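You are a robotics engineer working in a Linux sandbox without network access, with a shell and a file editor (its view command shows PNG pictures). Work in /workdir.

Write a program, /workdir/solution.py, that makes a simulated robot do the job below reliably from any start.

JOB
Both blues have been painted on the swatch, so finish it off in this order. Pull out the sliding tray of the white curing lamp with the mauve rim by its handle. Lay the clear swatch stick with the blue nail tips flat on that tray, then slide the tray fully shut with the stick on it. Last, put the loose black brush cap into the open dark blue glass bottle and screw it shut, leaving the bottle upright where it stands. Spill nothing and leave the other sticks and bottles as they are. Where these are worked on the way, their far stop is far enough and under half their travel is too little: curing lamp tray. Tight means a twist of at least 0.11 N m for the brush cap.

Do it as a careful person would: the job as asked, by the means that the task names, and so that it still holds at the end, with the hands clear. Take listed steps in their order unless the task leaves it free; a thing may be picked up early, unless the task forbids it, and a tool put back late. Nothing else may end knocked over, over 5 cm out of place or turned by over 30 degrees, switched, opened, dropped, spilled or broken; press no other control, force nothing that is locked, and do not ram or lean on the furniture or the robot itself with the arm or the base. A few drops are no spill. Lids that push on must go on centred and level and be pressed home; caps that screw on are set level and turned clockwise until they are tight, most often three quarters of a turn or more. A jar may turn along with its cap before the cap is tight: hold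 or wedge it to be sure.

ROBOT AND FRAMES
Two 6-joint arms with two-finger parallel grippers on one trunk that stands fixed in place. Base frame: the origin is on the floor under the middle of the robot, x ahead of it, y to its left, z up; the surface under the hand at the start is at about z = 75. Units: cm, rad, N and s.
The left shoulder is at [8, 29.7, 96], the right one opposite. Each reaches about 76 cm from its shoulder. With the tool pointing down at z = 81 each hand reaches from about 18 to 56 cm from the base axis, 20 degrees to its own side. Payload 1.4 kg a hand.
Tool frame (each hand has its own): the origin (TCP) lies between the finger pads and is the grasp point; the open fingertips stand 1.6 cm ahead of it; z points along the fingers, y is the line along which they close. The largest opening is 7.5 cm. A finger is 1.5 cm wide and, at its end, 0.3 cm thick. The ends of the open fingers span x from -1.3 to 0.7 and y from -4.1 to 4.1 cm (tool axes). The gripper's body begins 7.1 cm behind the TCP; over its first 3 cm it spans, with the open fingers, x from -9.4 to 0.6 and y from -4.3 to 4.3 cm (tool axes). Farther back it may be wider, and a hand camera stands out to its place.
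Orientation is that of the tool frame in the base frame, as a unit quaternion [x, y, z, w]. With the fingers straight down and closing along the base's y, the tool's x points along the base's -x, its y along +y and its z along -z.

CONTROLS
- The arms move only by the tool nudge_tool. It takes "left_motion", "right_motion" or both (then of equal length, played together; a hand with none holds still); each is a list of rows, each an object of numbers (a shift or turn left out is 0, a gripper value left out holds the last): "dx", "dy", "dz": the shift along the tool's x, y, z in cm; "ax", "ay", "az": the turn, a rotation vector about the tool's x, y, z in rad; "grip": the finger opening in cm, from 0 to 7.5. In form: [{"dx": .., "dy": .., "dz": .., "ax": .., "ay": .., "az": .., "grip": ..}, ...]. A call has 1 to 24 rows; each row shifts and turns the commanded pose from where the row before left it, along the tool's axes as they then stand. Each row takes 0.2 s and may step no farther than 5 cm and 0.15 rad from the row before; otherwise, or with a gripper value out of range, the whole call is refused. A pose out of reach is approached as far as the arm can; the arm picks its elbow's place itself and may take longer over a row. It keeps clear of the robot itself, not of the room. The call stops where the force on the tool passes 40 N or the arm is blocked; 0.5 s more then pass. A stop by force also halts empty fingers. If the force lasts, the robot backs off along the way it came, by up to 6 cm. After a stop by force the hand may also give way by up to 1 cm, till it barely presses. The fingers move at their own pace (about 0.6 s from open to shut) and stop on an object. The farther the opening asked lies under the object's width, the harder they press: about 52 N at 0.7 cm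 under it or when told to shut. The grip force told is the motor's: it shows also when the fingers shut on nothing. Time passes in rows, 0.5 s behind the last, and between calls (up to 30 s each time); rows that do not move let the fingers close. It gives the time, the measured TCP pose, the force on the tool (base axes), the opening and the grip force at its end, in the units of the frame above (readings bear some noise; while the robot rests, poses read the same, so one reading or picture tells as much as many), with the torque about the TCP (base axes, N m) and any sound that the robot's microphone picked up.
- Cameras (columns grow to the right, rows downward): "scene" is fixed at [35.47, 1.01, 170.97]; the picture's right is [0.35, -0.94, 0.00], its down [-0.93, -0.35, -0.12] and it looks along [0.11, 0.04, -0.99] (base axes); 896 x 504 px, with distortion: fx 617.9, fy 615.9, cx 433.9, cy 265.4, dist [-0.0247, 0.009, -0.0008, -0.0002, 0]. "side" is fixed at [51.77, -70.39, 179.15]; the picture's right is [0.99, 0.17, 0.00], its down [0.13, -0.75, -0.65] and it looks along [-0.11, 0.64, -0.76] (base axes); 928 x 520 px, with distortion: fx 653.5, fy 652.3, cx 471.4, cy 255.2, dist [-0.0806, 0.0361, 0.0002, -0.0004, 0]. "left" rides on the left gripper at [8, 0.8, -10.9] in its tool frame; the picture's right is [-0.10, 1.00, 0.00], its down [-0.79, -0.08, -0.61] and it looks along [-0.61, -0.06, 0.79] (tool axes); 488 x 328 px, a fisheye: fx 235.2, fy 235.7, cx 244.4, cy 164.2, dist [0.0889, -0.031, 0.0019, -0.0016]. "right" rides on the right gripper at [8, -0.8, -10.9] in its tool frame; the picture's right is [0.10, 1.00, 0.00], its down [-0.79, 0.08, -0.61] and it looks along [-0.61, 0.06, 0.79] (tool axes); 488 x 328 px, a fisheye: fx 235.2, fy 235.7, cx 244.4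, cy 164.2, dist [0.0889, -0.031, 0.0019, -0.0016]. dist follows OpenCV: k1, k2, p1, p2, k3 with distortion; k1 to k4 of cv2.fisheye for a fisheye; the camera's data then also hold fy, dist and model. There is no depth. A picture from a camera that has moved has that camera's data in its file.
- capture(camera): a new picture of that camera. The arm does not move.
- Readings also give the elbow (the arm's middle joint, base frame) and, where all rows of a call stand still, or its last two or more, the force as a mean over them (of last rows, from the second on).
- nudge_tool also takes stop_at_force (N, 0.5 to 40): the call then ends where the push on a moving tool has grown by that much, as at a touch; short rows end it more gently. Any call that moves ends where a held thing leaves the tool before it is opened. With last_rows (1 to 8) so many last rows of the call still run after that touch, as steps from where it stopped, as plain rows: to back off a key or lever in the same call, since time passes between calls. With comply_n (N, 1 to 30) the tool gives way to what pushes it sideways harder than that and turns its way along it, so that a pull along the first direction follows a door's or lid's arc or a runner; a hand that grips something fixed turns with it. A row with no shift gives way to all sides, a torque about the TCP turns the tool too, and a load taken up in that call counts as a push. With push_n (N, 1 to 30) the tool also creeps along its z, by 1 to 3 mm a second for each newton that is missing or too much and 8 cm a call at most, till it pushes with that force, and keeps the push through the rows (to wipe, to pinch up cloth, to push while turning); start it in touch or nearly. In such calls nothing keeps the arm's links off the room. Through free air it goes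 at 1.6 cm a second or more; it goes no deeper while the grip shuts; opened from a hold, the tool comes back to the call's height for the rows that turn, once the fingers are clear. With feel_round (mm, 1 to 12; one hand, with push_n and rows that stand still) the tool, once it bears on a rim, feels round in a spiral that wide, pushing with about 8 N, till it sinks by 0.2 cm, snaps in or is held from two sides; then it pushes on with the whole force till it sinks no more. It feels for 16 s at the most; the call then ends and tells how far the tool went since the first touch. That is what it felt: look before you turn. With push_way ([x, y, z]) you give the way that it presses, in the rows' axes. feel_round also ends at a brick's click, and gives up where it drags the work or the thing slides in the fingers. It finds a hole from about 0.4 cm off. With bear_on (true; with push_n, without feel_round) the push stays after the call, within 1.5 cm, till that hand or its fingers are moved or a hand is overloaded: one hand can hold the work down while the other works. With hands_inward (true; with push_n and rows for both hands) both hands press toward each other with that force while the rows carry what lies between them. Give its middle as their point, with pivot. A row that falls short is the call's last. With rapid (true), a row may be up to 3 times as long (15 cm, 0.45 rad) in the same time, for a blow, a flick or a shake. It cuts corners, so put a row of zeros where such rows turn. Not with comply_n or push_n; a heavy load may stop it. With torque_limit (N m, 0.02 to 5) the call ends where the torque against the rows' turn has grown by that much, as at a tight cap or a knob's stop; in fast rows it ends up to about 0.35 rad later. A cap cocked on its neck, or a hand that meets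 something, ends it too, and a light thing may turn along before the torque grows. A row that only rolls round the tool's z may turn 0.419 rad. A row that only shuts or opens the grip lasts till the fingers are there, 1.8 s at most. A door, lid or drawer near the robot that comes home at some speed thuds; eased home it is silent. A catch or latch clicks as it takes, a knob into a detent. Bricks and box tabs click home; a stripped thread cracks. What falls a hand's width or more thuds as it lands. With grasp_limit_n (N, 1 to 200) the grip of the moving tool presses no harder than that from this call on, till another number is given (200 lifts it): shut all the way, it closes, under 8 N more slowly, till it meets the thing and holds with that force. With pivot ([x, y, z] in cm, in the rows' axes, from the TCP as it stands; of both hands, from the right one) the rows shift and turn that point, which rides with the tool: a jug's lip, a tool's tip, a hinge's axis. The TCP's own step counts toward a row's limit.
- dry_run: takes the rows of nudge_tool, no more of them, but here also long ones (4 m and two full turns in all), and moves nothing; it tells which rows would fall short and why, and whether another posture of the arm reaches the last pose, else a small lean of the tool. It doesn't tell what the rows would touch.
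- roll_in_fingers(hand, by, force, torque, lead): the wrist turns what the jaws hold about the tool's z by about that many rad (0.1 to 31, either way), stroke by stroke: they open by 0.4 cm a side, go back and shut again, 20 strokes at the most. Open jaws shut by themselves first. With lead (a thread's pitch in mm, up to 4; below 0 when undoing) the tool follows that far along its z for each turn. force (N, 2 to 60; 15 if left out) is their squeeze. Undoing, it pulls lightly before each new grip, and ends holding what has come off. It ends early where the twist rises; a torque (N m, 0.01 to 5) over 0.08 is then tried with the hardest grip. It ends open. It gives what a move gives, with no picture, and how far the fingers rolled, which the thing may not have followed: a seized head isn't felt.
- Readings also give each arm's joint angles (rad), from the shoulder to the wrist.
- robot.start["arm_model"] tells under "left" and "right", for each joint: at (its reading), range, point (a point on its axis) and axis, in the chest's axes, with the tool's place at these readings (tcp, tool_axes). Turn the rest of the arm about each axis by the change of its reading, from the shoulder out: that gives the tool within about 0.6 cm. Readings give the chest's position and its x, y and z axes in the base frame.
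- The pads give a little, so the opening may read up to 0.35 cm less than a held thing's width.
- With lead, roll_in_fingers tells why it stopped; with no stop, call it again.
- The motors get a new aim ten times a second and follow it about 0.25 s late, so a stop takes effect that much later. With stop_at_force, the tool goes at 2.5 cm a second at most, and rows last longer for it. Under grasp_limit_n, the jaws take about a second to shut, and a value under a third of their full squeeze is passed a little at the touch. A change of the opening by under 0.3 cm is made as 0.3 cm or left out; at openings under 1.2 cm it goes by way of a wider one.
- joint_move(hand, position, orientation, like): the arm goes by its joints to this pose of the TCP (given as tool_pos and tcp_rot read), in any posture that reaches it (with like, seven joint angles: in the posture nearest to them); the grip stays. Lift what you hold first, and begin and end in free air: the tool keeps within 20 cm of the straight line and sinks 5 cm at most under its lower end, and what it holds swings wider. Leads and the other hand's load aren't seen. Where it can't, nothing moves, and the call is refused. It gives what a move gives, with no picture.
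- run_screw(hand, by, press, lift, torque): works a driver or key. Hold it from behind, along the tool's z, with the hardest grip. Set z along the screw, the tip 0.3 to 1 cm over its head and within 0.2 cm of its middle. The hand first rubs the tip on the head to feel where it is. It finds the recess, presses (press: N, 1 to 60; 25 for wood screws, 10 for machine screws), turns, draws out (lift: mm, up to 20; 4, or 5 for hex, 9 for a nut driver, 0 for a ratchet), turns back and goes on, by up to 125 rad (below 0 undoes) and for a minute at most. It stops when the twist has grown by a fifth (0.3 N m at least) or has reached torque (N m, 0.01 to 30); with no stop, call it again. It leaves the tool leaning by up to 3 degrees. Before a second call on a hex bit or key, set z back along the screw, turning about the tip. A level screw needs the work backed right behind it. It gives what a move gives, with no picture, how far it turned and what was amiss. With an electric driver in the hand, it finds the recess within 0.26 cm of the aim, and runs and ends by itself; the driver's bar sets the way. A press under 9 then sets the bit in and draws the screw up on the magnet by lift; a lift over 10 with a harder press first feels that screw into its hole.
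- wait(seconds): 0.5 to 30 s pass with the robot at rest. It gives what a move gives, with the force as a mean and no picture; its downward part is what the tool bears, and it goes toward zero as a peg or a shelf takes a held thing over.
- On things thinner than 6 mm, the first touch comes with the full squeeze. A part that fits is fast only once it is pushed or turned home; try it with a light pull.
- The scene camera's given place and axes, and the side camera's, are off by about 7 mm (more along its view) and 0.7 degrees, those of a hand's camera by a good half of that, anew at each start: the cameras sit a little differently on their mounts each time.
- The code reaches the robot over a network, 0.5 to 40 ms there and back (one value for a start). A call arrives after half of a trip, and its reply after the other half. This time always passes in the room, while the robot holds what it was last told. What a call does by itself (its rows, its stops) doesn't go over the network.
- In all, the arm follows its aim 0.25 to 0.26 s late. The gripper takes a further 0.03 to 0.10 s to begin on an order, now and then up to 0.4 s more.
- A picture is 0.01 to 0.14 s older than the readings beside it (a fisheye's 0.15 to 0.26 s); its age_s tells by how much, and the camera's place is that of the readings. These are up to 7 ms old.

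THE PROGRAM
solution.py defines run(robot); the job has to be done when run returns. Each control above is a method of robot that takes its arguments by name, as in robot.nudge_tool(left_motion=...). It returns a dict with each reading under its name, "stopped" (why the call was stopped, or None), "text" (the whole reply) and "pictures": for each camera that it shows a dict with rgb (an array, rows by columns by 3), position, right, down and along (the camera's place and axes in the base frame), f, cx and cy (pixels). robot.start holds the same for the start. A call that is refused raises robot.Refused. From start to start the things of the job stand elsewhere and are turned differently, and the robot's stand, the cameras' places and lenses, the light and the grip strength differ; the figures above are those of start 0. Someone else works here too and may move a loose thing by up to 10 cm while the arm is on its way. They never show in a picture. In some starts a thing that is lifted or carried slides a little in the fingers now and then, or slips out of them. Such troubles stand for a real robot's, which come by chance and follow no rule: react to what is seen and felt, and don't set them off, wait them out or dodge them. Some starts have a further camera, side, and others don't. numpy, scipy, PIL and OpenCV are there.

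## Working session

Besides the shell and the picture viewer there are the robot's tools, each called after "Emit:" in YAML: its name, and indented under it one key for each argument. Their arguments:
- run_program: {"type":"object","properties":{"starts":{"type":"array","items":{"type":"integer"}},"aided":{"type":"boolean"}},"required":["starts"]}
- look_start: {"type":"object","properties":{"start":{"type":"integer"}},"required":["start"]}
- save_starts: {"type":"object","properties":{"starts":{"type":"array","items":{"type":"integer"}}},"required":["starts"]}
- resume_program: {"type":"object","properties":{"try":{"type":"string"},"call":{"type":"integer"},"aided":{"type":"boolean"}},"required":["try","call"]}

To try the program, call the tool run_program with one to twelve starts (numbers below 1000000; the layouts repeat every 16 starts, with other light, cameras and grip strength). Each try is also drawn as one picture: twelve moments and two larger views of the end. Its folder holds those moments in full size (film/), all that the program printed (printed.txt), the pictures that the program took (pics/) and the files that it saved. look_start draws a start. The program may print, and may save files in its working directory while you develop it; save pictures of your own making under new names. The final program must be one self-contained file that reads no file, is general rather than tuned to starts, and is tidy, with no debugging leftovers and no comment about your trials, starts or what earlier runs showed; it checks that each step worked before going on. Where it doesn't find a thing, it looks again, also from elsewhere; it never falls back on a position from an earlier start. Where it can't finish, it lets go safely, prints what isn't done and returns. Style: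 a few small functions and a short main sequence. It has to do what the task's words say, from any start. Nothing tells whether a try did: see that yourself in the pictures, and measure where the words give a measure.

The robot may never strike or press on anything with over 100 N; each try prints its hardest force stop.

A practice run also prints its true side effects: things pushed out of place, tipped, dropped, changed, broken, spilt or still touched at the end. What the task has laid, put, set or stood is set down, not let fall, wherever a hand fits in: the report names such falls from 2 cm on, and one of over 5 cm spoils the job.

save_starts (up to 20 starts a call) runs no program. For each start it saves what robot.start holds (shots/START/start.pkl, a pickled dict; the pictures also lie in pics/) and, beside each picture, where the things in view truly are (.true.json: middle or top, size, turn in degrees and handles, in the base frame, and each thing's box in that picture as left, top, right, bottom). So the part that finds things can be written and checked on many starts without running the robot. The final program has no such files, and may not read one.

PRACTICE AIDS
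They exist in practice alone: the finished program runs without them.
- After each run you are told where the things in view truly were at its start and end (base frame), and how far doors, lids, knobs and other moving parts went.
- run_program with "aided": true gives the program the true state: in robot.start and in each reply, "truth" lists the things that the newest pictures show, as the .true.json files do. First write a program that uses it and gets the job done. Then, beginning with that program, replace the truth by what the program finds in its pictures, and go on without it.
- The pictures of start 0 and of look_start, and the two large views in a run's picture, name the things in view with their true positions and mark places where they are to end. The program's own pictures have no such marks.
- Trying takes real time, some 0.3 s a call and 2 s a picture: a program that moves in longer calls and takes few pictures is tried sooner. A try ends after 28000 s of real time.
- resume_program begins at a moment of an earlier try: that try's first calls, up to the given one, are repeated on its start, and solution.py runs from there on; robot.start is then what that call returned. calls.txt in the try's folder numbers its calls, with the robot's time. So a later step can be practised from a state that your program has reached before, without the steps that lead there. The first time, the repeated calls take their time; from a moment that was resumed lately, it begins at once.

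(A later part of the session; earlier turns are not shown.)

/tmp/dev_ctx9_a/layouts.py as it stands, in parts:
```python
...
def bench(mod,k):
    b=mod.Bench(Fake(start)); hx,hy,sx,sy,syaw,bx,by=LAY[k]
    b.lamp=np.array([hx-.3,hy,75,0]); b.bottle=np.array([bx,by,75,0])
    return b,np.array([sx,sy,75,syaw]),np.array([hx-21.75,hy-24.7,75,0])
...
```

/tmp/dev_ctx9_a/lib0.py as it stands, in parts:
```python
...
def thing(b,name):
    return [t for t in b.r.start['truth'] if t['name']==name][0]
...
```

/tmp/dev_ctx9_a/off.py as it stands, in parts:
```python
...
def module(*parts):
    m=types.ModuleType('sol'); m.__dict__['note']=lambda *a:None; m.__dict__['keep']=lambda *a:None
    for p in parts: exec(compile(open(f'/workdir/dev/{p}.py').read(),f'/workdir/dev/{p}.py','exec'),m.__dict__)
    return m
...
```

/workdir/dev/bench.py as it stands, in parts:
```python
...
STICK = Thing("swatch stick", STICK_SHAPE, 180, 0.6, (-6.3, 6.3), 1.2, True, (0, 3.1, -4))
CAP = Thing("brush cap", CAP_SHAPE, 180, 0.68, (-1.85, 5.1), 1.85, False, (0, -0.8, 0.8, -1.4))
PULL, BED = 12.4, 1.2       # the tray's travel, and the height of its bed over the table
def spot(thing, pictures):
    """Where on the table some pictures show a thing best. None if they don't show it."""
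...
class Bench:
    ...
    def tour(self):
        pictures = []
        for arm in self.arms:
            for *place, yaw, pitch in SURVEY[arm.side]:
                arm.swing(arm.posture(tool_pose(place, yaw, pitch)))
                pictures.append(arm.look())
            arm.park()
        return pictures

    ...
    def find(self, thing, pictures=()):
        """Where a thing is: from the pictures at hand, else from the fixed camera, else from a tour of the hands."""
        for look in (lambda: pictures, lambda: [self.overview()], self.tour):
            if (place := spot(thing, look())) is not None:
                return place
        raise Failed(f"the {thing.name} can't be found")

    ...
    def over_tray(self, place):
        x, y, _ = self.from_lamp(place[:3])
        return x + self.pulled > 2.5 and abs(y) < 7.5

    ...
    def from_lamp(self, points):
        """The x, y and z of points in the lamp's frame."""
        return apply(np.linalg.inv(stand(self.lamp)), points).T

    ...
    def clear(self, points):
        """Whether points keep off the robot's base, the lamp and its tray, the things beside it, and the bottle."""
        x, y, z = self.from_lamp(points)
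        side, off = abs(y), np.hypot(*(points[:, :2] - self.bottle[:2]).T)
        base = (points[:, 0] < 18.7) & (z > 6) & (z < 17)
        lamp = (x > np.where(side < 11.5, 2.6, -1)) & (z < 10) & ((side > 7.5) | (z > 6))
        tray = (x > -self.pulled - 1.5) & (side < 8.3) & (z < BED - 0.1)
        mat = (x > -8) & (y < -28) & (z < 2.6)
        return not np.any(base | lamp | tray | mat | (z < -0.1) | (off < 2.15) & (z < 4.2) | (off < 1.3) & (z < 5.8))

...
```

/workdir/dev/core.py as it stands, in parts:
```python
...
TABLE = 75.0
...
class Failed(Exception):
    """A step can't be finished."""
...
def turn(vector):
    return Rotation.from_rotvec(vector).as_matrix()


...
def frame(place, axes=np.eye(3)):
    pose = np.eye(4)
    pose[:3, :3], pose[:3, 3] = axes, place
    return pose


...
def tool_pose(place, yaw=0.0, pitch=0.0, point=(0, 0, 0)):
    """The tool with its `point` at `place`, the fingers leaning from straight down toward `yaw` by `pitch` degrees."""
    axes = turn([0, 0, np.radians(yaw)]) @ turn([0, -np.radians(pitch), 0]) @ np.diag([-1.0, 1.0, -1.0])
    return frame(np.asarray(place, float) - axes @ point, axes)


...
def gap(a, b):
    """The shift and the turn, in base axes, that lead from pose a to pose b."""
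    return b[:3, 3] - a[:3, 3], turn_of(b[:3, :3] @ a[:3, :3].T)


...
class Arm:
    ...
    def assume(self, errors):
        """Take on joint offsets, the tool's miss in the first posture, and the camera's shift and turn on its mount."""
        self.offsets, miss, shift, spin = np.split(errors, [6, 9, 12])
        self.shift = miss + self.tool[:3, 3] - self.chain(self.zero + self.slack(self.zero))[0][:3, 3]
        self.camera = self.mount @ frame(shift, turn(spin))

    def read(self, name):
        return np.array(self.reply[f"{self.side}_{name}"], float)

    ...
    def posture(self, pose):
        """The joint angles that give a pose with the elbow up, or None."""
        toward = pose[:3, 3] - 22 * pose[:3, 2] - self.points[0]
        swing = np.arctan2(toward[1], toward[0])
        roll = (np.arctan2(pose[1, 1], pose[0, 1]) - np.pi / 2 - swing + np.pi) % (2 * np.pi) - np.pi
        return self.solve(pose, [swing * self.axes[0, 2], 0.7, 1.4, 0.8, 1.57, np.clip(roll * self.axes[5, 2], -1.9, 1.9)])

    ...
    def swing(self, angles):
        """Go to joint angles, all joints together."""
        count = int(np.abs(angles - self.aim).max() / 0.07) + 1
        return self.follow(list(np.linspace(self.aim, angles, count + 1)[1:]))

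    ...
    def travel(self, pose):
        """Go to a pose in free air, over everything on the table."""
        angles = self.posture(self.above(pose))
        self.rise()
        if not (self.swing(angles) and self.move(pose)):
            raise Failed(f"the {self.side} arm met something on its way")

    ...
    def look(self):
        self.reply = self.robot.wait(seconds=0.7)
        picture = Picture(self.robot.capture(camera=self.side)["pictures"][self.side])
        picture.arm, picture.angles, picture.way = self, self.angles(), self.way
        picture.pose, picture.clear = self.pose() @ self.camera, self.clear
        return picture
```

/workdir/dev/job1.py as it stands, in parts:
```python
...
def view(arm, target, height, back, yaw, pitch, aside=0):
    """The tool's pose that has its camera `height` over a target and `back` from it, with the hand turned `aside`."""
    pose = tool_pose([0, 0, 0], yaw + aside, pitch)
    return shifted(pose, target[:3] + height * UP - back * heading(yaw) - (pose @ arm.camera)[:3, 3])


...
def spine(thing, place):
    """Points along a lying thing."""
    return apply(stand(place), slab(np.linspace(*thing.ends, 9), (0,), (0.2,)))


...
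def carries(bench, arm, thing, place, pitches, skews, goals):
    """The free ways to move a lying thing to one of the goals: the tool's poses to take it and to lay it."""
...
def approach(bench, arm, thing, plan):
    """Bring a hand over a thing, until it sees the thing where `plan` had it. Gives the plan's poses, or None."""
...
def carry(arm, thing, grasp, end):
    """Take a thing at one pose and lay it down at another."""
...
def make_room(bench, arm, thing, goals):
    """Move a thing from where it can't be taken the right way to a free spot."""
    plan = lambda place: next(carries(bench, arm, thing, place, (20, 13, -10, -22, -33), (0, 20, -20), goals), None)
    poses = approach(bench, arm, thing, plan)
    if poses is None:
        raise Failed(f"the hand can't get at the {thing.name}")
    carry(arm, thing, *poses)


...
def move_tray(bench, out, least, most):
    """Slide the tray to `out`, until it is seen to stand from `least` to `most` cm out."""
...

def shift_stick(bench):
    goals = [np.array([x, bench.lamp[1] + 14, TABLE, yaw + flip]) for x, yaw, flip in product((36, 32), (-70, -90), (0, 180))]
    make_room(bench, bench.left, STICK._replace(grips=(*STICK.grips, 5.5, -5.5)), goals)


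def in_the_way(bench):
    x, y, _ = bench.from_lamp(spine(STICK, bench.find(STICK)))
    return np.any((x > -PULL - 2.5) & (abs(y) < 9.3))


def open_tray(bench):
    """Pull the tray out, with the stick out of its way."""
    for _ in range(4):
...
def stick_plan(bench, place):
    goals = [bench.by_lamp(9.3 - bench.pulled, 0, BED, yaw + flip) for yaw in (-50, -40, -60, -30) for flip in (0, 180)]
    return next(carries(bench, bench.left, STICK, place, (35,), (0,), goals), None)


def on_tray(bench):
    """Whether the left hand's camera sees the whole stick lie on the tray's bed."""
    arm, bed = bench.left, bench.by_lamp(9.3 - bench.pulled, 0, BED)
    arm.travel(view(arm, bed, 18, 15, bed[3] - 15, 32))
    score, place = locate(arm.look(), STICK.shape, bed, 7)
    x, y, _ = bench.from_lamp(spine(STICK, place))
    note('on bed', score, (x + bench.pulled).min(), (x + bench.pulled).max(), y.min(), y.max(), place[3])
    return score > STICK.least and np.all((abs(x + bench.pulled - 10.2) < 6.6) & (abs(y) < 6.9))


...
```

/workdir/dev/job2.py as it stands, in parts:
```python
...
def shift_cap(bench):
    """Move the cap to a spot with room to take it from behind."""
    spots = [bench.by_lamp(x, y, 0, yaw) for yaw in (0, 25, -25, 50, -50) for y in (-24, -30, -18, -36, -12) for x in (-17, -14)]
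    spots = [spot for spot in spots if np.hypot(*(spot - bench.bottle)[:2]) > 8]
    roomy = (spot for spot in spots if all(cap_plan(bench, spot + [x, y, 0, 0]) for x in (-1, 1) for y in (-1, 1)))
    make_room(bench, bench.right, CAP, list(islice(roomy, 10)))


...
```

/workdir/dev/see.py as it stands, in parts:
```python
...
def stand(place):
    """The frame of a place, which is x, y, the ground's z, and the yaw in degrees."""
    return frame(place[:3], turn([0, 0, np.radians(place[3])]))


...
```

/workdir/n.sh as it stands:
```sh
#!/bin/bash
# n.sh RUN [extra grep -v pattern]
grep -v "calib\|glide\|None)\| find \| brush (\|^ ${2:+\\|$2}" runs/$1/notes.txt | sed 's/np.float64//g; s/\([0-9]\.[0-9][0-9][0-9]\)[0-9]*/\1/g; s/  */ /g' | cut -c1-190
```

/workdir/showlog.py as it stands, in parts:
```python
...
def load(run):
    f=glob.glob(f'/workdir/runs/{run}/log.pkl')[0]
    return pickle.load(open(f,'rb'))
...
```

```bash
cd /workdir; ls runs | tail -30; ./s.sh 038 | cut -c1-900
```

```text
035_start43
035_start44
036_start100
036_start102
036_start103
036_start104
036_start105
036_start107
036_start109
036_start37
037_start102
037_start104
037_start106
037_start109
037_start111
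037_start112
037_start113
037_start114
038_start101
038_start102
038_start108
038_start110
038_start111
038_start114
038_start115
038_start37
039_start101
039_start106
039_start111
039_start114
038_start101 L5 |0 |48 p-0.08 tray 12.1 lamp 61.6 F6.4/3.1 p11.86 took1.01 STOP152:left tool bed0.00 170FAILED load_lamp the hand can't get at the swatch stick p11.86 bed0.00 193FAILED load_lamp the hand can't get at the swatch stick p11.90 bed0.00 216FAILED load_lamp the hand can't get at the swatch stick p11.90 bed0.00 239FAILED load_lamp the hand can't get at the swatch stick end cap [41.7, -20.2, 75.9] 77.1 91 -90.0 bottle [31.5, -14.3, 77.6] 0 -42.0
038_start102 L6 |0 |48 p-0.25 tray 11.8 lamp 60.9 F7.8/2.2 p11.48 took1.00 took1.00 bed0.88 p11.48 255 thud tray -0.0 lamp 61.7 F-9.8/5.4 p-0.21 |280 took1.76 m m d0.7 d0.7 d0.6 m d4.9 |409 0.02 0.05 0.05 0.07 0.06 0.06 0.07 0.05 0.23 0.23 end cap [39.2, -1.4, 79.2] 82.7 0 -10.0 bottle [39.2, -1.4, 77.6] 0 -38.0
038_start108 L12 |0 |48 took1.01 STOP75:left tool p-0.21 tray 12.3 lamp 61.7 F7.1/2.8 p12.07 took0.97 bed0.80 p12.11 252 thud tray -0.0 lamp 62.0 F-9.3/4.5 p-0.13 |277 took1.76 m m d0.5 d0.7 d4.8 |374 0.05 0.05 0.06 0.08 0.05 0.08 0.07 0.06 0.05 0.22 0.24 end cap [36.2, -3.8, 79.2] 82.7 0 6.0 bottle [36.2, -3.8, 77.6] 0 -77.0
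038_start110 L14 |0 |48 p-0.25 tray 11.3 lamp 60.6 F8.3/2.3 p11.02 took1.05 took0.98 bed0.82 p10.98 tray -0.0 lamp 61.3 F-10.3/4.9 p-0.21 |282 took1.78 m m d0.7 d0.6 d4.7 |365 0.03 0.07 0.09 0.07 0.07 0.07 0.05 0.06 0.23 0.36 end cap [40.7, -3.0, 79.2] 82.7 0 5.0 bottle [40.7, -3.0, 77.6] 0 24.0
038_start111 L15 |0 |48 took0.98 p-0.13 tray 11.8 lamp 56.0 F7.5/2.3 p11.51 took1.01 bed0.83 p11.55 256 thud tray -0.0 lamp 56.5 F-8.9/5.0 p-0.29 |281 took1.78 took1.71 m m d4.7 |395 0.01 0.06 0.06 0.06 0.08 0.11 0.08 0.07 0.06 0.09 0.20 0.30 end cap [42.4, -20.3, 79.2] 82.7 0 -10.0 bottle [42.4, -20.3, 77.6] 0 -91.0
038_start114 L2 |0 |48 p-0.13 tray 12.1 lamp 61.7 F6.8/3.4 p12.23 took0.98 STOP158:left tool took0.98 STOP190:stopped in row 3 (left hand): the force on the tool pa took0.98 STOP221:left tool took1.01 STOP253:left tool took0.98 STOP284:left tool took0.98 STOP315:left tool took0.98 STOP347:left tool 351FAILED load_lamp the stick doesn't get onto the tray p12.27 took1.08 took1.01 STOP422:left tool took1.15 took1.15 took1.01 STOP513:left tool took1.01 bed0.83 p12.23 tray -0.0 lamp 62.3 F-10.8/5.0 p-0.17 |633 took1.78 m m d3.9 d0.7 d0.6 m m d4.7 |800 0.02 0.03 0.04 0.06 0.07 0.03 0.06 0.01 0.20 0.21 end cap [43.3, -5.9, 79.2] 82.7 0 -12.0 bottle [43.3, -5.9, 77.6] 0 34.0
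038_start115 L3 |0 |48 p-0.34 tray 12.5 lamp 61.6 F5.8/3.1 p12.19 took1.01 bed0.87 p12.15 223 thud tray -0.0 lamp 61.8 F-8.4/4.6 p-0.13 |249 took1.77 m m d4.3 |330 0.05 0.06 0.07 -0.00 0.03 0.08 0.03 0.03 0.23 0.27 end cap [39.4, -16.2, 79.2] 82.7 0 -16.0 bottle [39.4, -16.2, 77.6] 0 -38.0
038_start37 L5 |0 |48 p-0.25 tray 11.9 lamp 61.3 F8.6/2.5 p11.61 took0.97 bed0.82 p11.48 222 thud tray -0.0 lamp 61.3 F-10.1/4.9 p-0.17 |247 took1.76 m m d0.7 d0.7 d4.9 |338 0.03 0.03 0.01 0.02 0.05 0.05 0.05 0.05 0.03 0.18 0.27 0.33 end cap [31.7, -13.9, 79.2] 82.7 0 -28.0 bottle [31.7, -13.9, 77.6] 0 -54.0
```

```bash
cd /workdir && ./n.sh 038_start114 | sed -n 1,70p; cat dev/takes.py; python3 dev/takes.py 039
```

```text
0 STEP look over the bench
48 STEP shut the stick into the lamp
57 sight lamp's rim 0.827 [61.97 9.07 75. 0. ]
61 sight tray's handle 0.728 [62.1 8.9 75. 0. ]
61 pulled -0.130
75 handle 6.58
76 slow fingers 0 0.0
84 bear [ 0.09 -0.08 0.02] [ 0.08 -0.17 -0.08] [3.3 1.7 3.4] [-0.01 0.1 -0.01] [0.97 0.6 3.4 ]
85 bear [ 0.08 -0.14 -0.14] [-0.02 0.13 -0.2 ] [-8.4 -2. 6. ] [ 0.04 -0.02 -0.03] [1.94 1.06 5.59]
86 bear [ 0.08 -0.08 -0.21] [-0.19 -0.08 -0.26] [1.3 0.4 7.3] [ 0.07 0.06 -0.02] [3.04 1.68 7.79]
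87 bear [ 0.11 -0.06 -0.24] [ 0.02 -0.13 -0.27] [-1.3 -0.7 8.3] [ 0.04 0.04 -0.01] [3.1 1.71 7.82]
87 hold [67.28 2.61 83.96] [ 0.11 -0.06 -0.24] [-1.3 -0.7 8.3]
88 bear [-0.14 -0.12 0.09] [ 0.06 0.06 -0.23] [ 4.6 -3.3 3.7] [0.18 0.01 0.17] [ 1.2 -0.53 2.16]
89 bear [-0.17 -0.11 0.02] [ 0.11 0.4 -0.33] [-8.4 2.9 5.8] [ 0.09 -0.06 0.16] [ 2.41 -0.95 3.61]
90 bear [-0.21 -0.08 0. ] [ 0.17 0.4 -0.19] [-0.7 -0.5 7.5] [ 0.09 -0.02 0.15] [ 3.44 -1.28 4.79]
114 LAMP all 12.07 [[49.6, 9.6, 75.8]] [-1.0, 0.01, -0.04]
114 held [67.42 2.64 84.06] [-0.9 1.2 7.7]
127 sight lamp's rim 0.892 [61.84 8.94 75. -0.5 ]
131 sight tray's handle 0.789 [49.61 9.05 75. 0. ]
131 pulled 12.229
146 approach swatch stick 0.876 [ 32.41 5.46 75. -165. ] [ 32.29 5.63 75. -165. ]
154 bear [0.12 0.07 0.18] [ 0.14 -0.12 0.05] [ 1.4 -1. 3.9] [-0.09 -0.06 0.05] [ 0.42 -0.36 0.91]
154 touch [ 0.12 0.08 -0.03] [ 1.4 -1. 3.9]
155 took 0.98 27.8 [ 0.18 0.03 -0.03]
156 bear [0.15 0. 0.15] [-0.09 -0.14 0.04] [ 0.9 -1. 4.5] [ 0. -0.03 0.02] [ 0.41 -0.37 0.79]
158 STOP nudge_tool stopped in row 3 (left hand): the held thing left the tool; the commanded pose is now the measured one
158 
177 approach swatch stick 0.880 [ 32.45 5.71 75. -170.5 ] [ 32.33 5.96 75. -169.5 ]
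185 bear [ 0.1 -0.09 0.19] [-0.28 -0.4 -0.1 ] [ 1.3 -0.9 4.4] [0.04 0. 0.08] [ 0.37 -0.57 0.88]
185 touch [ 0.11 -0.1 -0.01] [ 1.3 -0.9 4.4]
186 slow fingers 0.869 1.15
187 took 0.98 25.1 [ 0.04 0.03 -0.03]
188 bear [0.03 0. 0.17] [-0.05 -0.28 -0.31] [-2.1 0.7 4.7] [-0.05 -0.08 0. ] [ 0.25 -0.41 0.78]
190 STOP nudge_tool stopped in row 3 (left hand): the force on the tool passed its limit at 40 N (the readings are from after the stop); the commanded pose is now the measured one
190 
209 approach swatch stick 0.871 [ 32.59 6.5 75. -174. ] [ 32.34 6.63 75. -174.5 ]
217 bear [-0.14 0.17 0.18] [ 0.66 0.39 -0.13] [-1.5 1.8 5.7] [-0.12 -0.04 -0.01] [ 0.08 -0.1 0.85]
217 touch [-0.15 0.19 -0.02] [-1.5 1.8 5.7]
218 took 0.98 23.5 [ 0.03 -0.12 -0.03]
219 bear [ 0.03 -0.13 0.17] [-0.02 0.16 -0.18] [-1.5 0.8 4.2] [-0.13 -0.01 0.02] [ 0.21 -0.34 0.72]
221 STOP nudge_tool stopped in row 5 (left hand): the held thing left the tool; the commanded pose is now the measured one
221 
240 approach swatch stick 0.871 [ 33.13 9.66 75. 172. ] [ 32.96 9.79 75. 171.5 ]
248 bear [ 0.06 -0.07 0.14] [ 0.15 -0.19 -0.24] [0.3 1.1 4. ] [-0.09 -0.05 0.07] [ 0.42 -0.2 0.64]
248 touch [ 0.07 -0.07 -0.06] [0.3 1.1 4. ]
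249 slow fingers 0.869 1.08
250 took 1.01 8.6 [ 0.14 -0.09 -0.05]
251 bear [ 0.11 -0.12 0.15] [-0.08 -0.29 -0.37] [0.9 0.4 2.8] [-0.07 -0.04 -0.02] [ 0.43 -0.21 0.56]
253 STOP nudge_tool stopped in row 4 (left hand): the held thing left the tool; the commanded pose is now the measured one
253 
272 approach swatch stick 0.862 [ 33.5 11.12 75. 165. ] [ 33.29 11.37 75. 165.5 ]
280 bear [ 0.18 -0.05 0.14] [-0.17 -0.29 0.22] [ 2.7 -0.6 3.8] [-0.09 -0.01 0.01] [ 0.41 -0.23 0.79]
280 touch [ 0.19 -0.05 -0.06] [ 2.7 -0.6 3.8]
281 took 0.98 26.7 [ 0.18 -0.06 -0.08]
282 bear [ 0.15 -0.13 0.15] [-0.22 -0.52 0.08] [-0.1 -0.5 3.8] [-0.02 -0.01 -0.01] [ 0.33 -0.28 0.71]
284 STOP nudge_tool stopped in row 3 (left hand): the held thing left the tool; the commanded pose is now the measured one
284 
303 approach swatch stick 0.865 [ 33.63 11.66 75. 161.5 ] [ 33.46 11.87 75. 162. ]
311 bear [ 0.15 -0.03 0.15] [ 0.13 -0.36 -0.15] [0.4 1.1 3.7] [-0.09 0.01 -0.04] [ 0.29 -0.27 0.79]
311 touch [ 0.16 -0.03 -0.05] [0.4 1.1 3.7]
312 took 0.98 23.1 [ 0.14 -0.13 -0.07]
313 bear [ 0.13 -0.12 0.13] [-0.12 -0.3 0.19] [0.2 1.3 3.8] [-0.1 0. -0.02] [ 0.23 -0.32 0.69]
315 STOP nudge_tool stopped in row 3 (left hand): the held thing left the tool; the commanded pose is now the measured one
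315 
334 approach swatch stick 0.860 [ 33.88 12.54 75. 157.5 ] [ 33.71 12.75 75. 158. ]
342 bear [ 0.15 -0.15 0.13] [-0.2 -0.31 0.07] [-0.4 0.7 4.5] [-0.08 -0.09 -0.01] [ 0.51 -0.27 0.73]
342 touch [ 0.16 -0.16 -0.07] [-0.4 0.7 4.5]
343 slow fingers 0.869 1.08
344 took 0.98 22.9 [ 0.16 -0.15 -0.07]
345 bear [ 0.15 -0.15 0.13] [-0.17 -0.2 0.07] [-0.3 0.6 4.8] [-0.03 -0.09 0.02] [ 0.46 -0.23 0.65]
from dev.layouts import *
import glob,os,re
from scipy.spatial.transform import Rotation as R
for d in sorted(sum((glob.glob(f'/workdir/runs/{p}_*') for p in sys.argv[1:]),[])):
    run=os.path.basename(d); log=load(run); N=[l.split(' ',1) for l in open(d+'/notes.txt')]
    for j,(i,t) in enumerate(N):
        if not t.startswith('took') or float(t.split()[1])>1.6: continue
        i=int(i); r=log[i][2]; T=np.eye(4); T[:3,:3]=R.from_quat(r['left_tcp_rot']).as_matrix()
        s=[t for t in r.get('truth',[]) if t['name']=='blue swatch stick']
        res=''
        for i2,t2 in N[j+1:j+14]:
            if t2.startswith('STOP'): res='STOP %d '%(int(i2)-i)+t2[24:31]+(' F40' if 'force on' in t2 else ''); break
            if t2.startswith('laid'): res='ok'; break
            if t2.startswith(('approach','on bed')): res='-'; break
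        mv=max(range(i+1,i+5),key=lambda m:len(log[m][1].get('left_motion',[]))); 
        z=[log[m][2]['left_tool_pos'][2]-r['left_tool_pos'][2] for m in (mv-1,mv)]
        print(run[1:3],run[9:],i,yp(T),t.split()[1:3],t[t.index('['):].strip(),'slide' if z[0]<.8 else 'lift ',np.round(z,2),len(log[mv][1].get('left_motion',[])),res)
39 101 67 -86/22 ['0.97', '29.0'] [ 0.22 -0.32  0.17] slide [ 0.   -0.02] 8 ok
39 101 95 64/34 ['1.01', '11.2'] [-0.07  0.17  0.19] lift  [1.86 1.91] 10 ok
39 101 127 27/-10 ['1.01', '11.2'] [ 0.02  0.14 -0.06] slide [0.   0.24] 16 ok
39 101 154 46/19 ['0.97', '27.2'] [0.01 0.12 0.19] lift  [1.89 1.67] 15 ok
39 101 184 2/14 ['1.04', '14.7'] [ 0.11  0.07 -0.02] slide [0.   0.24] 19 ok
39 101 212 44/34 ['1.01', '11.5'] [ 0.06 -0.    0.32] lift  [1.89 1.69] 18 ok
39 101 243 61/12 ['1.01', '14.9'] [-0.26  0.09  0.  ] slide [0.   0.16] 15 ok
39 101 269 -30/37 ['1.01', '11.6'] [ 0.19 -0.13  0.11] lift  [2.2  1.83] 13 ok
39 101 300 -73/21 ['1.01', '11.7'] [-0.18  0.06  0.03] slide [0.   0.11] 14 ok
39 101 328 -117/36 ['0.97', '27.0'] [-0.06  0.06  0.18] lift  [1.53 1.68] 11 ok
39 101 358 -84/-21 ['0.97', '28.5'] [-0.34 -0.06  0.12] slide [0.   0.18] 20 ok
39 101 384 44/35 ['0.97', '27.3'] [0.07 0.31 0.1 ] lift  [2.02 2.04] 15 STOP 7 in row 
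39 101 415 -51/14 ['1.01', '15.0'] [-0.03 -0.13  0.13] slide [ 0.   -0.09] 14 ok
39 101 442 -86/36 ['1.01', '24.1'] [-0.05  0.03  0.14] lift  [2.01 1.81] 17 ok
39 106 67 -5/14 ['1.0', '26.6'] [ 0.07 -0.02 -0.03] slide [ 0.   -0.02] 17 ok
39 106 94 -99/36 ['1.04', '9.2'] [-0.08  0.1   0.12] lift  [2.02 2.02] 17 ok
39 106 125 58/12 ['1.04', '12.1'] [-0.13  0.11 -0.  ] slide [0.   0.01] 15 ok
39 106 196 70/34 ['0.96', '27.2'] [-0.05  0.11  0.1 ] lift  [1.99 1.76] 16 STOP 3 in row 
39 106 224 47/19 ['1.0', '11.7'] [-0.07  0.09  0.05] slide [0.   0.03] 14 ok
39 106 252 71/34 ['1.04', '10.0'] [-0.12 -0.    0.15] lift  [1.88 1.71] 13 STOP 3 in row 
39 106 279 70/-23 ['0.96', '26.2'] [-0.13 -0.03 -0.06] slide [0. 0.] 10 ok
39 106 306 11/-10 ['1.04', '7.9'] [ 0.24  0.03 -0.  ] slide [0.06 1.84] 2 STOP 2 in row 
39 106 331 11/-22 ['0.96', '26.3'] [-0.06  0.05  0.06] slide [ 0.   -0.23] 15 ok
39 106 357 -83/37 ['0.96', '26.2'] [-0.12 -0.12  0.09] lift  [1.98 1.76] 15 ok
39 106 388 16/-10 ['1.04', '9.8'] [-0.09  0.04 -0.05] slide [0.   0.09] 18 STOP 1 in row 
39 106 412 51/34 ['1.04', '10.8'] [-0.22  0.14  0.12] lift  [1.94 1.91] 14 ok
39 106 443 29/-10 ['1.04', '10.2'] [ 0.01  0.2  -0.04] slide [ 0.   -0.23] 18 ok
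39 106 469 -82/36 ['1.04', '8.8'] [-0.11  0.03  0.1 ] lift  [2.11 1.84] 17 ok
39 111 67 -27/12 ['0.91', '0.0'] [ 0.02 -0.35  0.03] lift  [ 3.23 11.74] 4 -
39 111 91 -27/-11 ['1.05', '13.1'] [ 0.17 -0.31 -0.01] lift  [1.89 1.88] 10 ok
39 111 122 9/-11 ['1.05', '10.6'] [ 0.21 -0.01 -0.12] slide [ 0.   -0.25] 14 ok
39 111 149 -103/34 ['0.98', '29.2'] [-0.02 -0.09  0.16] lift  [1.91 1.63] 8 STOP 3 in row 
39 111 175 -68/-24 ['0.94', '27.8'] [ 0.02 -0.04  0.01] slide [ 0.   -0.54] 22 ok
39 111 202 74/36 ['1.01', '12.9'] [-0.11  0.09  0.03] lift  [1.9  1.31] 17 ok
39 111 234 -34/18 ['1.01', '14.0'] [-0.06 -0.18  0.02] slide [ 0.   -0.02] 14 ok
39 111 260 -83/35 ['1.01', '9.0'] [-0.16 -0.04  0.04] lift  [2.02 1.83] 13 STOP 3 in row 
39 111 286 -66/18 ['1.05', '9.7'] [-0.1   0.07 -0.02] slide [0.   0.14] 11 ok
39 111 313 -55/34 ['1.05', '9.9'] [-0.13 -0.09  0.09] lift  [2.08 1.7 ] 4 ok
39 111 344 -79/12 ['0.98', '30.5'] [-0.12 -0.18  0.08] slide [ 0.   -0.14] 14 ok
39 111 370 -109/35 ['1.01', '13.7'] [-0.07  0.01  0.04] lift  [1.88 1.69] 14 STOP 3 in row 
39 114 67 10/-13 ['0.98', '28.3'] [ 0.04 -0.05 -0.07] slide [ 0.   -0.25] 18 ok
39 114 94 59/36 ['1.01', '9.8'] [0.05 0.18 0.04] lift  [2.03 1.55] 15 ok
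39 114 124 13/18 ['1.01', '9.7'] [ 0.11 -0.09  0.01] slide [ 0.   -0.18] 17 ok
39 114 150 -54/32 ['0.98', '29.1'] [ 0.06 -0.22 -0.02] lift  [2.23 1.91] 18 ok
39 114 181 -65/9 ['1.01', '10.5'] [ 0.09 -0.09 -0.01] slide [0.   0.02] 19 STOP 1 in row 
39 114 205 -46/31 ['1.01', '9.1'] [-0.15 -0.12 -0.04] lift  [2.13 2.12] 10 ok
39 114 237 -63/17 ['1.01', '10.5'] [-0.07  0.04 -0.05] slide [ 0.   -0.04] 14 ok
39 114 263 -36/31 ['0.98', '26.3'] [-0.01 -0.03 -0.03] lift  [2.33 2.33] 14 ok
39 114 295 38/-13 ['0.98', '28.8'] [-0.03  0.02 -0.18] slide [0.   0.11] 24 ok
39 114 324 47/36 ['1.01', '14.1'] [ 0.01 -0.14  0.11] lift  [1.74 1.42] 16 ok
39 114 354 38/18 ['0.98', '27.8'] [ 0.05  0.02 -0.06] slide [ 0.   -0.03] 21 ok
39 114 382 -95/33 ['0.98', '26.8'] [-0.07 -0.02  0.03] lift  [2.16 2.73] 23 ok
39 114 414 51/20 ['0.98', '28.3'] [-0.08 -0.02 -0.01] slide [ 0.   -0.18] 24 ok
39 114 441 -105/35 ['1.01', '8.9'] [-0.07 -0.08  0.02] lift  [2.03 1.87] 13 ok
```

```bash
cd /workdir && cat > /tmp/a.py <<'E'
import sys; sys.path.insert(0,'/workdir')
from dev.layouts import *
def show(run,i0,i1):
    log=load(run)
    for i in range(i0,i1):
        n,k,r=log[i]
        rows=k.get('left_motion',[])
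        print(i,n,len(rows),{a:b for a,b in k.items() if 'motion' not in a},'t%.1f'%r['time'],r['left_tool_pos'],r['left_force'],r['left_opening'],r['left_grasp_force'],r.get('stopped'),r.get('heard'))
        if len(rows)>3: print('    ',{a:round(b,3) for a,b in rows[2].items()})
show('038_start114',153,160); show('038_start114',186,192); show('038_start114',218,223);show('038_start114',250,255)
print(); show('039_start111',149,153); show('039_start111',260,264); show('039_start106',196,200)
E
python3 /tmp/a.py; grep -n "slip\|slid\|trouble" runs/038_start114/*.txt | head
```

```text
153 nudge_tool 3 {} t224.8 [32.46, 7.31, 76.6] [2.5, -2.9, 2.2] 2.83 0.0 None None
154 nudge_tool 1 {} t225.6 [32.45, 7.31, 76.58] [1.4, -1.0, 3.9] 2.83 0.1 None None
155 nudge_tool 1 {'grasp_limit_n': 14} t227.5 [32.51, 7.27, 76.57] [0.5, -1.0, 5.0] 0.98 27.8 None None
156 nudge_tool 1 {} t228.3 [32.48, 7.24, 76.55] [0.9, -1.0, 4.5] 0.98 26.9 None None
157 nudge_tool 1 {} t229.0 [32.45, 7.26, 76.57] [2.1, -1.2, -1.3] 0.98 27.0 None None
158 nudge_tool 16 {} t230.5 [33.0, 9.8, 76.71] [-0.3, -0.4, -0.9] 0.77 0.0 stopped in row 3 (left hand): the held thing left the tool; the commanded pose is now the measured one None
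     {'dx': -0.226, 'dy': 1.062, 'dz': 0.057, 'ax': 0.01, 'ay': 0.0, 'az': 0.092}
159 nudge_tool 1 {'grasp_limit_n': 200} t231.5 [32.99, 9.79, 76.72] [-1.3, 0.2, -0.1] 2.76 0.1 None None
186 nudge_tool 1 {'grasp_limit_n': 14} t260.4 [32.5, 7.59, 76.58] [-0.7, 0.5, 4.5] 1.15 1.0 None None
187 nudge_tool 5 {} t261.9 [32.51, 7.61, 76.58] [-1.0, -0.6, 5.1] 0.98 25.1 None None
     {'dz': 0}
188 nudge_tool 1 {} t262.6 [32.5, 7.59, 76.58] [-2.1, 0.7, 4.7] 0.98 24.6 None None
189 nudge_tool 1 {} t263.4 [32.49, 7.6, 76.6] [3.6, -2.1, -1.3] 0.98 25.1 None None
190 nudge_tool 15 {} t264.4 [32.76, 8.11, 76.85] [-1.2, 0.0, 0.8] 0.53 0.0 stopped in row 3 (left hand): the force on the tool passed its limit at 40 N (the readings are from after the stop); the commanded pose is now the measured one None
     {'dx': -0.128, 'dy': 1.132, 'dz': 0.053, 'ax': 0.01, 'ay': 0.0, 'az': 0.092}
191 nudge_tool 1 {'grasp_limit_n': 200} t265.3 [32.69, 8.17, 76.89] [-1.3, 1.7, 0.2] 2.8 0.0 None None
218 nudge_tool 1 {'grasp_limit_n': 14} t294.7 [32.62, 8.2, 76.6] [-0.2, -0.2, 4.6] 0.98 23.5 None None
219 nudge_tool 1 {} t295.5 [32.61, 8.19, 76.6] [-1.5, 0.8, 4.2] 0.98 23.0 None None
220 nudge_tool 1 {} t296.2 [32.6, 8.19, 76.62] [1.8, -1.6, -1.0] 0.98 23.3 None None
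221 nudge_tool 15 {} t297.7 [33.72, 13.33, 76.67] [-0.5, -0.6, 0.0] 0.88 0.0 stopped in row 5 (left hand): the held thing left the tool; the commanded pose is now the measured one None
     {'dx': -0.068, 'dy': 1.086, 'dz': 0.047, 'ax': 0.009, 'ay': -0.0, 'az': 0.088}
222 nudge_tool 1 {'grasp_limit_n': 200} t298.6 [33.72, 13.36, 76.68] [0.5, -0.2, -0.2] 2.76 0.0 None None
250 nudge_tool 5 {} t329.1 [33.24, 11.27, 76.6] [1.4, -0.8, 5.0] 1.01 8.6 None None
     {'dz': 0}
251 nudge_tool 1 {} t329.9 [33.22, 11.24, 76.6] [0.9, 0.4, 2.8] 1.01 8.8 None None
252 nudge_tool 1 {} t330.6 [32.94, 11.44, 76.68] [0.7, 1.4, -1.4] 1.01 9.1 None None
253 nudge_tool 12 {} t332.2 [33.99, 14.56, 76.84] [-0.1, 0.5, 0.3] 0.84 0.0 stopped in row 4 (left hand): the held thing left the tool; the commanded pose is now the measured one None
     {'dx': 0.19, 'dy': 1.074, 'dz': 0.024, 'ax': 0.01, 'ay': -0.0, 'az': 0.09}
254 nudge_tool 1 {'grasp_limit_n': 200} t333.1 [33.99, 14.55, 76.85] [-0.3, -0.4, 0.7] 2.76 0.1 None None

149 nudge_tool 1 {'grasp_limit_n': 200} t214.8 [31.52, 7.58, 76.51] [-0.2, 0.6, 5.3] 0.98 29.2 None None
150 nudge_tool 1 {} t215.6 [31.49, 7.49, 76.54] [-2.8, 1.2, 2.9] 0.98 29.6 None None
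151 nudge_tool 2 {} t216.5 [31.87, 7.41, 78.42] [-0.4, -0.5, -2.9] 0.98 29.4 None None
152 nudge_tool 8 {} t219.0 [32.16, 16.46, 78.14] [-1.7, -0.8, 0.6] 0.91 0.1 stopped in row 8 (left hand): the held thing left the tool; the commanded pose is now the measured one None
     {'dx': 0.962, 'dy': 0.02, 'dz': -0.614, 'ax': -0.058, 'ay': -0.002, 'az': -0.084}
260 nudge_tool 1 {'grasp_limit_n': 200} t346.4 [33.74, 25.62, 76.44] [-0.9, -0.7, 5.8] 1.01 9.0 None None
261 nudge_tool 1 {} t347.1 [33.76, 25.55, 76.42] [-1.0, 0.1, 3.8] 1.05 9.2 None None
262 nudge_tool 2 {} t348.1 [34.36, 25.61, 78.46] [1.0, 0.6, -4.1] 1.01 9.1 None None
263 nudge_tool 13 {} t349.7 [34.41, 19.4, 78.27] [2.3, 1.9, 0.5] 0.94 0.0 stopped in row 6 (left hand): the held thing left the tool; the commanded pose is now the measured one None
     {'dx': -0.941, 'dy': -0.237, 'dz': 0.669, 'ax': -0.031, 'ay': -0.001, 'az': -0.042}
196 nudge_tool 1 {'grasp_limit_n': 200} t320.2 [41.45, 23.5, 76.54] [0.8, -0.4, 5.5] 0.96 27.2 None None
197 nudge_tool 1 {} t320.9 [41.52, 23.49, 76.56] [-1.3, 1.0, 3.4] 0.96 27.3 None None
198 nudge_tool 2 {} t321.8 [41.75, 23.41, 78.53] [0.0, -0.1, -2.9] 0.96 26.9 None None
199 nudge_tool 16 {} t325.4 [39.9, 8.41, 78.3] [0.7, -0.1, 0.2] 0.89 0.1 stopped in row 14 (left hand): the held thing left the tool; the commanded pose is now the measured one None
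     {'dx': 1.089, 'dy': -0.238, 'dz': -0.364, 'ax': 0.014, 'ay': 0.001, 'az': 0.033}
```

```bash
cd /workdir && cp -r dev /tmp/dev_ctx10_a && python3 - <<'E'
import re
p='dev/bench.py'; s=open(p).read()
s=s.replace("""                arm.swing(arm.posture(tool_pose(place, yaw, pitch)))
                pictures.append(arm.look())
""","""                if (angles := arm.posture(tool_pose(place, yaw, pitch))) is not None and arm.swing(angles):
                    pictures.append(arm.look())
""")
s=s.replace("""        tray = (x > -self.pulled - 1.5) & (side < 8.3) & (z < BED - 0.1)
""","""        bed = (x + self.pulled > 2.9) & (side < 6.9)
        tray = (x + self.pulled > np.where(side < 3.9, -0.8, 1.6)) & (side < 8.2) & (z < np.where(bed, BED - 0.1, 1.9))
""")
open(p,'w').write(s)
p='dev/job1.py'; s=open(p).read()
s=s.replace('''    """Move a thing from where it can't be taken the right way to a free spot."""
    plan = lambda place: next(carries(bench, arm, thing, place, (20, 13, -10, -22, -33), (0, 20, -20), goals), None)
    poses = approach(bench, arm, thing, plan)
    if poses is None:
        raise Failed(f"the hand can't get at the {thing.name}")
    carry(arm, thing, *poses)
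''','''    """Move a thing from where it can't be taken the right way to a free spot. False if the hand can't get at it."""
    pitches, skews = (20, 13, -10, -22, -33, 35), (0, 20, -20)
    if poses := approach(bench, arm, thing, lambda place: next(carries(bench, arm, thing, place, pitches, skews, goals), None)):
        carry(arm, thing, *poses)
    return bool(poses)
''')
s=s.replace('''def shift_stick(bench):
    goals = [np.array([x, bench.lamp[1] + 14, TABLE, yaw + flip]) for x, yaw, flip in product((36, 32), (-70, -90), (0, 180))]
    make_room(bench, bench.left, STICK._replace(grips=(*STICK.grips, 5.5, -5.5)), goals)
''','''def shift_stick(bench):
    """Move the stick to a free spot. Where the open tray keeps the hand from it, the tray is shut meanwhile."""
    goals = [np.array([x, bench.lamp[1] + 14, TABLE, yaw + flip]) for x, yaw, flip in product((36, 32), (-70, -90), (0, 180))]
    if make_room(bench, bench.left, STICK._replace(grips=(*STICK.grips, 5.5, -5.5)), goals):
        return
    if bench.pulled < 2 or bench.over_tray(bench.find(STICK)):
        raise Failed("the hand can't get at the stick")
    bench.loaded = False
    move_tray(bench, 0, -1, 2)
    shift_stick(bench)
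    open_tray(bench)
''')
s=s.replace("arm.travel(view(arm, bed, 18, 15, bed[3] - 15, 32))","arm.travel(view(arm, bed, 21, 21, bed[3] - 15, 26))")
open(p,'w').write(s)
p='dev/job2.py'; s=open(p).read()
s=s.replace("""    make_room(bench, bench.right, CAP, list(islice(roomy, 10)))
""","""    if not make_room(bench, bench.right, CAP, list(islice(roomy, 10))):
        raise Failed("the hand can't get at the cap")
""")
open(p,'w').write(s)
E
cat dev/off.py dev/e15.py
cat > dev/mc_drop.py <<'E'
import sys,re; sys.path.insert(0,'/workdir')
from dev.layouts import *
mod=module('core','calib','see','bench','job1')
seed=int(sys.argv[1]); rng=np.random.default_rng(seed)
def fake_approach(b,arm,thing,plan):
    P=plan(b.place); b.res+=(yp(P[0]) if P else '-')+' '; return P
mod.approach=fake_approach; mod.carry=lambda *a:None; mod.open_tray=lambda b:None
def mt(b,out,*a): b.pulled=-0.2; b.res+='SHUT '
mod.move_tray=mt
cnt={}
for n in range(int(sys.argv[2])):
    k=rng.integers(16); b,place,_=bench(mod,k)
    for a in b.arms: a.assume(rng.normal(size=15)*a.SPREAD*.7)
    b.pulled=rng.uniform(11.2,12.3); b.res=''
    x,y,_=b.from_lamp(mod.spine(mod.STICK,place)); inway=np.any((x>-14.9)&(abs(y)<9.3))
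    P=None if inway else mod.stick_plan(b,place)
    if P is None:
        place=np.array([36,b.lamp[1]+14,75,-70.]); P=mod.stick_plan(b,place)
    t=rng.uniform(.2,1); sh,sp=mod.gap(*P); T=mod.frame(P[0][:3,3]+sh*t,mod.turn(sp*t)@P[0][:3,:3])@np.linalg.inv(P[0])@mod.stand(place)
    p=np.array([*(T[:2,3]+rng.normal(size=2)*1.2),75,np.degrees(np.arctan2(T[1,0],T[0,0]))+rng.normal()*12])
    p[2]+=1.2*b.over_tray(p); b.place=p; b.find=lambda *a:p
    x,y,_=b.from_lamp(mod.spine(mod.STICK,p))
    if np.all((abs(x + b.pulled - 10.2) < 6.6) & (abs(y) < 6.9)): res='onbed'
    elif mod.stick_plan(b,p): res='direct'
    else:
        try: mod.shift_stick(b); res='shut' if 'SHUT' in b.res else 'shift'
        except mod.Failed: res='FAIL'
    cnt[res,bool(b.over_tray(p))]=cnt.get((res,bool(b.over_tray(p))),0)+1
    if res in('FAIL','shut'): print(k,res,b.res,np.round([x[4]+12,y[4],p[3]],1),flush=True)
print(cnt)
E
(time python3 dev/mc_drop.py 1 80) > /tmp/o1 2>&1 & (time python3 dev/mc_drop.py 2 80) > /tmp/o2 2>&1; wait; cat /tmp/o1 /tmp/o2
```

```text
import sys,pickle,types,glob; sys.path.insert(0,'/workdir')
import numpy as np
np.set_printoptions(precision=2,suppress=True,linewidth=170)
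def module(*parts):
    m=types.ModuleType('sol'); m.__dict__['note']=lambda *a:None; m.__dict__['keep']=lambda *a:None
    for p in parts: exec(compile(open(f'/workdir/dev/{p}.py').read(),f'/workdir/dev/{p}.py','exec'),m.__dict__)
    return m
class Fake:
    def __init__(s,start): s.start=start


def run(robot):
    bench = Bench(robot); bench.survey(); arm = bench.left
    rng = np.random.default_rng(int(robot.start['left_tool_pos'][0] * 100))
    place = bench.find(STICK)
    for n in range(14):
        lift = n % 2
        thing = STICK._replace(flat=not lift)
        goals = [np.array([rng.uniform(30, 44), rng.uniform(4, 26), TABLE, yaw]) for yaw in rng.uniform(-180, 180, 14)]
        goals.sort(key=lambda g: -np.hypot(*(g - place)[:2]))
        goals = [g for g in goals if g[0] < bench.lamp[0] - 17]
        pitches = (35, 20, -10) if lift else [*rng.permutation([20, 13, -10, -22]), -33]
        bench.lying = lambda thing: place
        try:
            poses = approach(bench, arm, thing, lambda p: next(carries(bench, arm, thing, p, pitches, (0,), goals), None))
            if poses: carry(arm, thing, *poses)
        except Failed as e: note('FAILED', e)
        place = bench.find(STICK)
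1 shut - SHUT -51/20  [  2.9  -0.2 -51.4]
5 FAIL -  [  5.3   0.8 126.2]
12 shut - SHUT -72/20  [  2.2   3.8 -71.7]
15 shut - SHUT -77/20  [  3.1   3.1 -77.2]
{('shift', True): 21, ('direct', False): 45, ('onbed', True): 7, ('direct', True): 3, ('shut', False): 3, ('FAIL', True): 1}

real	0m11.071s
user	0m10.841s
sys	0m0.068s
1 FAIL -  [  4.1  -1.1 -45.4]
7 shut - SHUT -66/20  [  2.5   3.2 -65.7]
10 shut - SHUT -61/20  [  2.8   3.7 -60.9]
4 shut - SHUT -67/20  [  3.1   3.6 -67.2]
5 shut - SHUT -80/20  [-0.1  1.5 99.8]
5 FAIL -  [  2.6   2.6 100.6]
{('shift', True): 28, ('direct', False): 39, ('FAIL', True): 2, ('direct', True): 2, ('onbed', True): 5, ('shut', False): 4}

real	0m14.820s
user	0m14.703s
sys	0m0.060s
```

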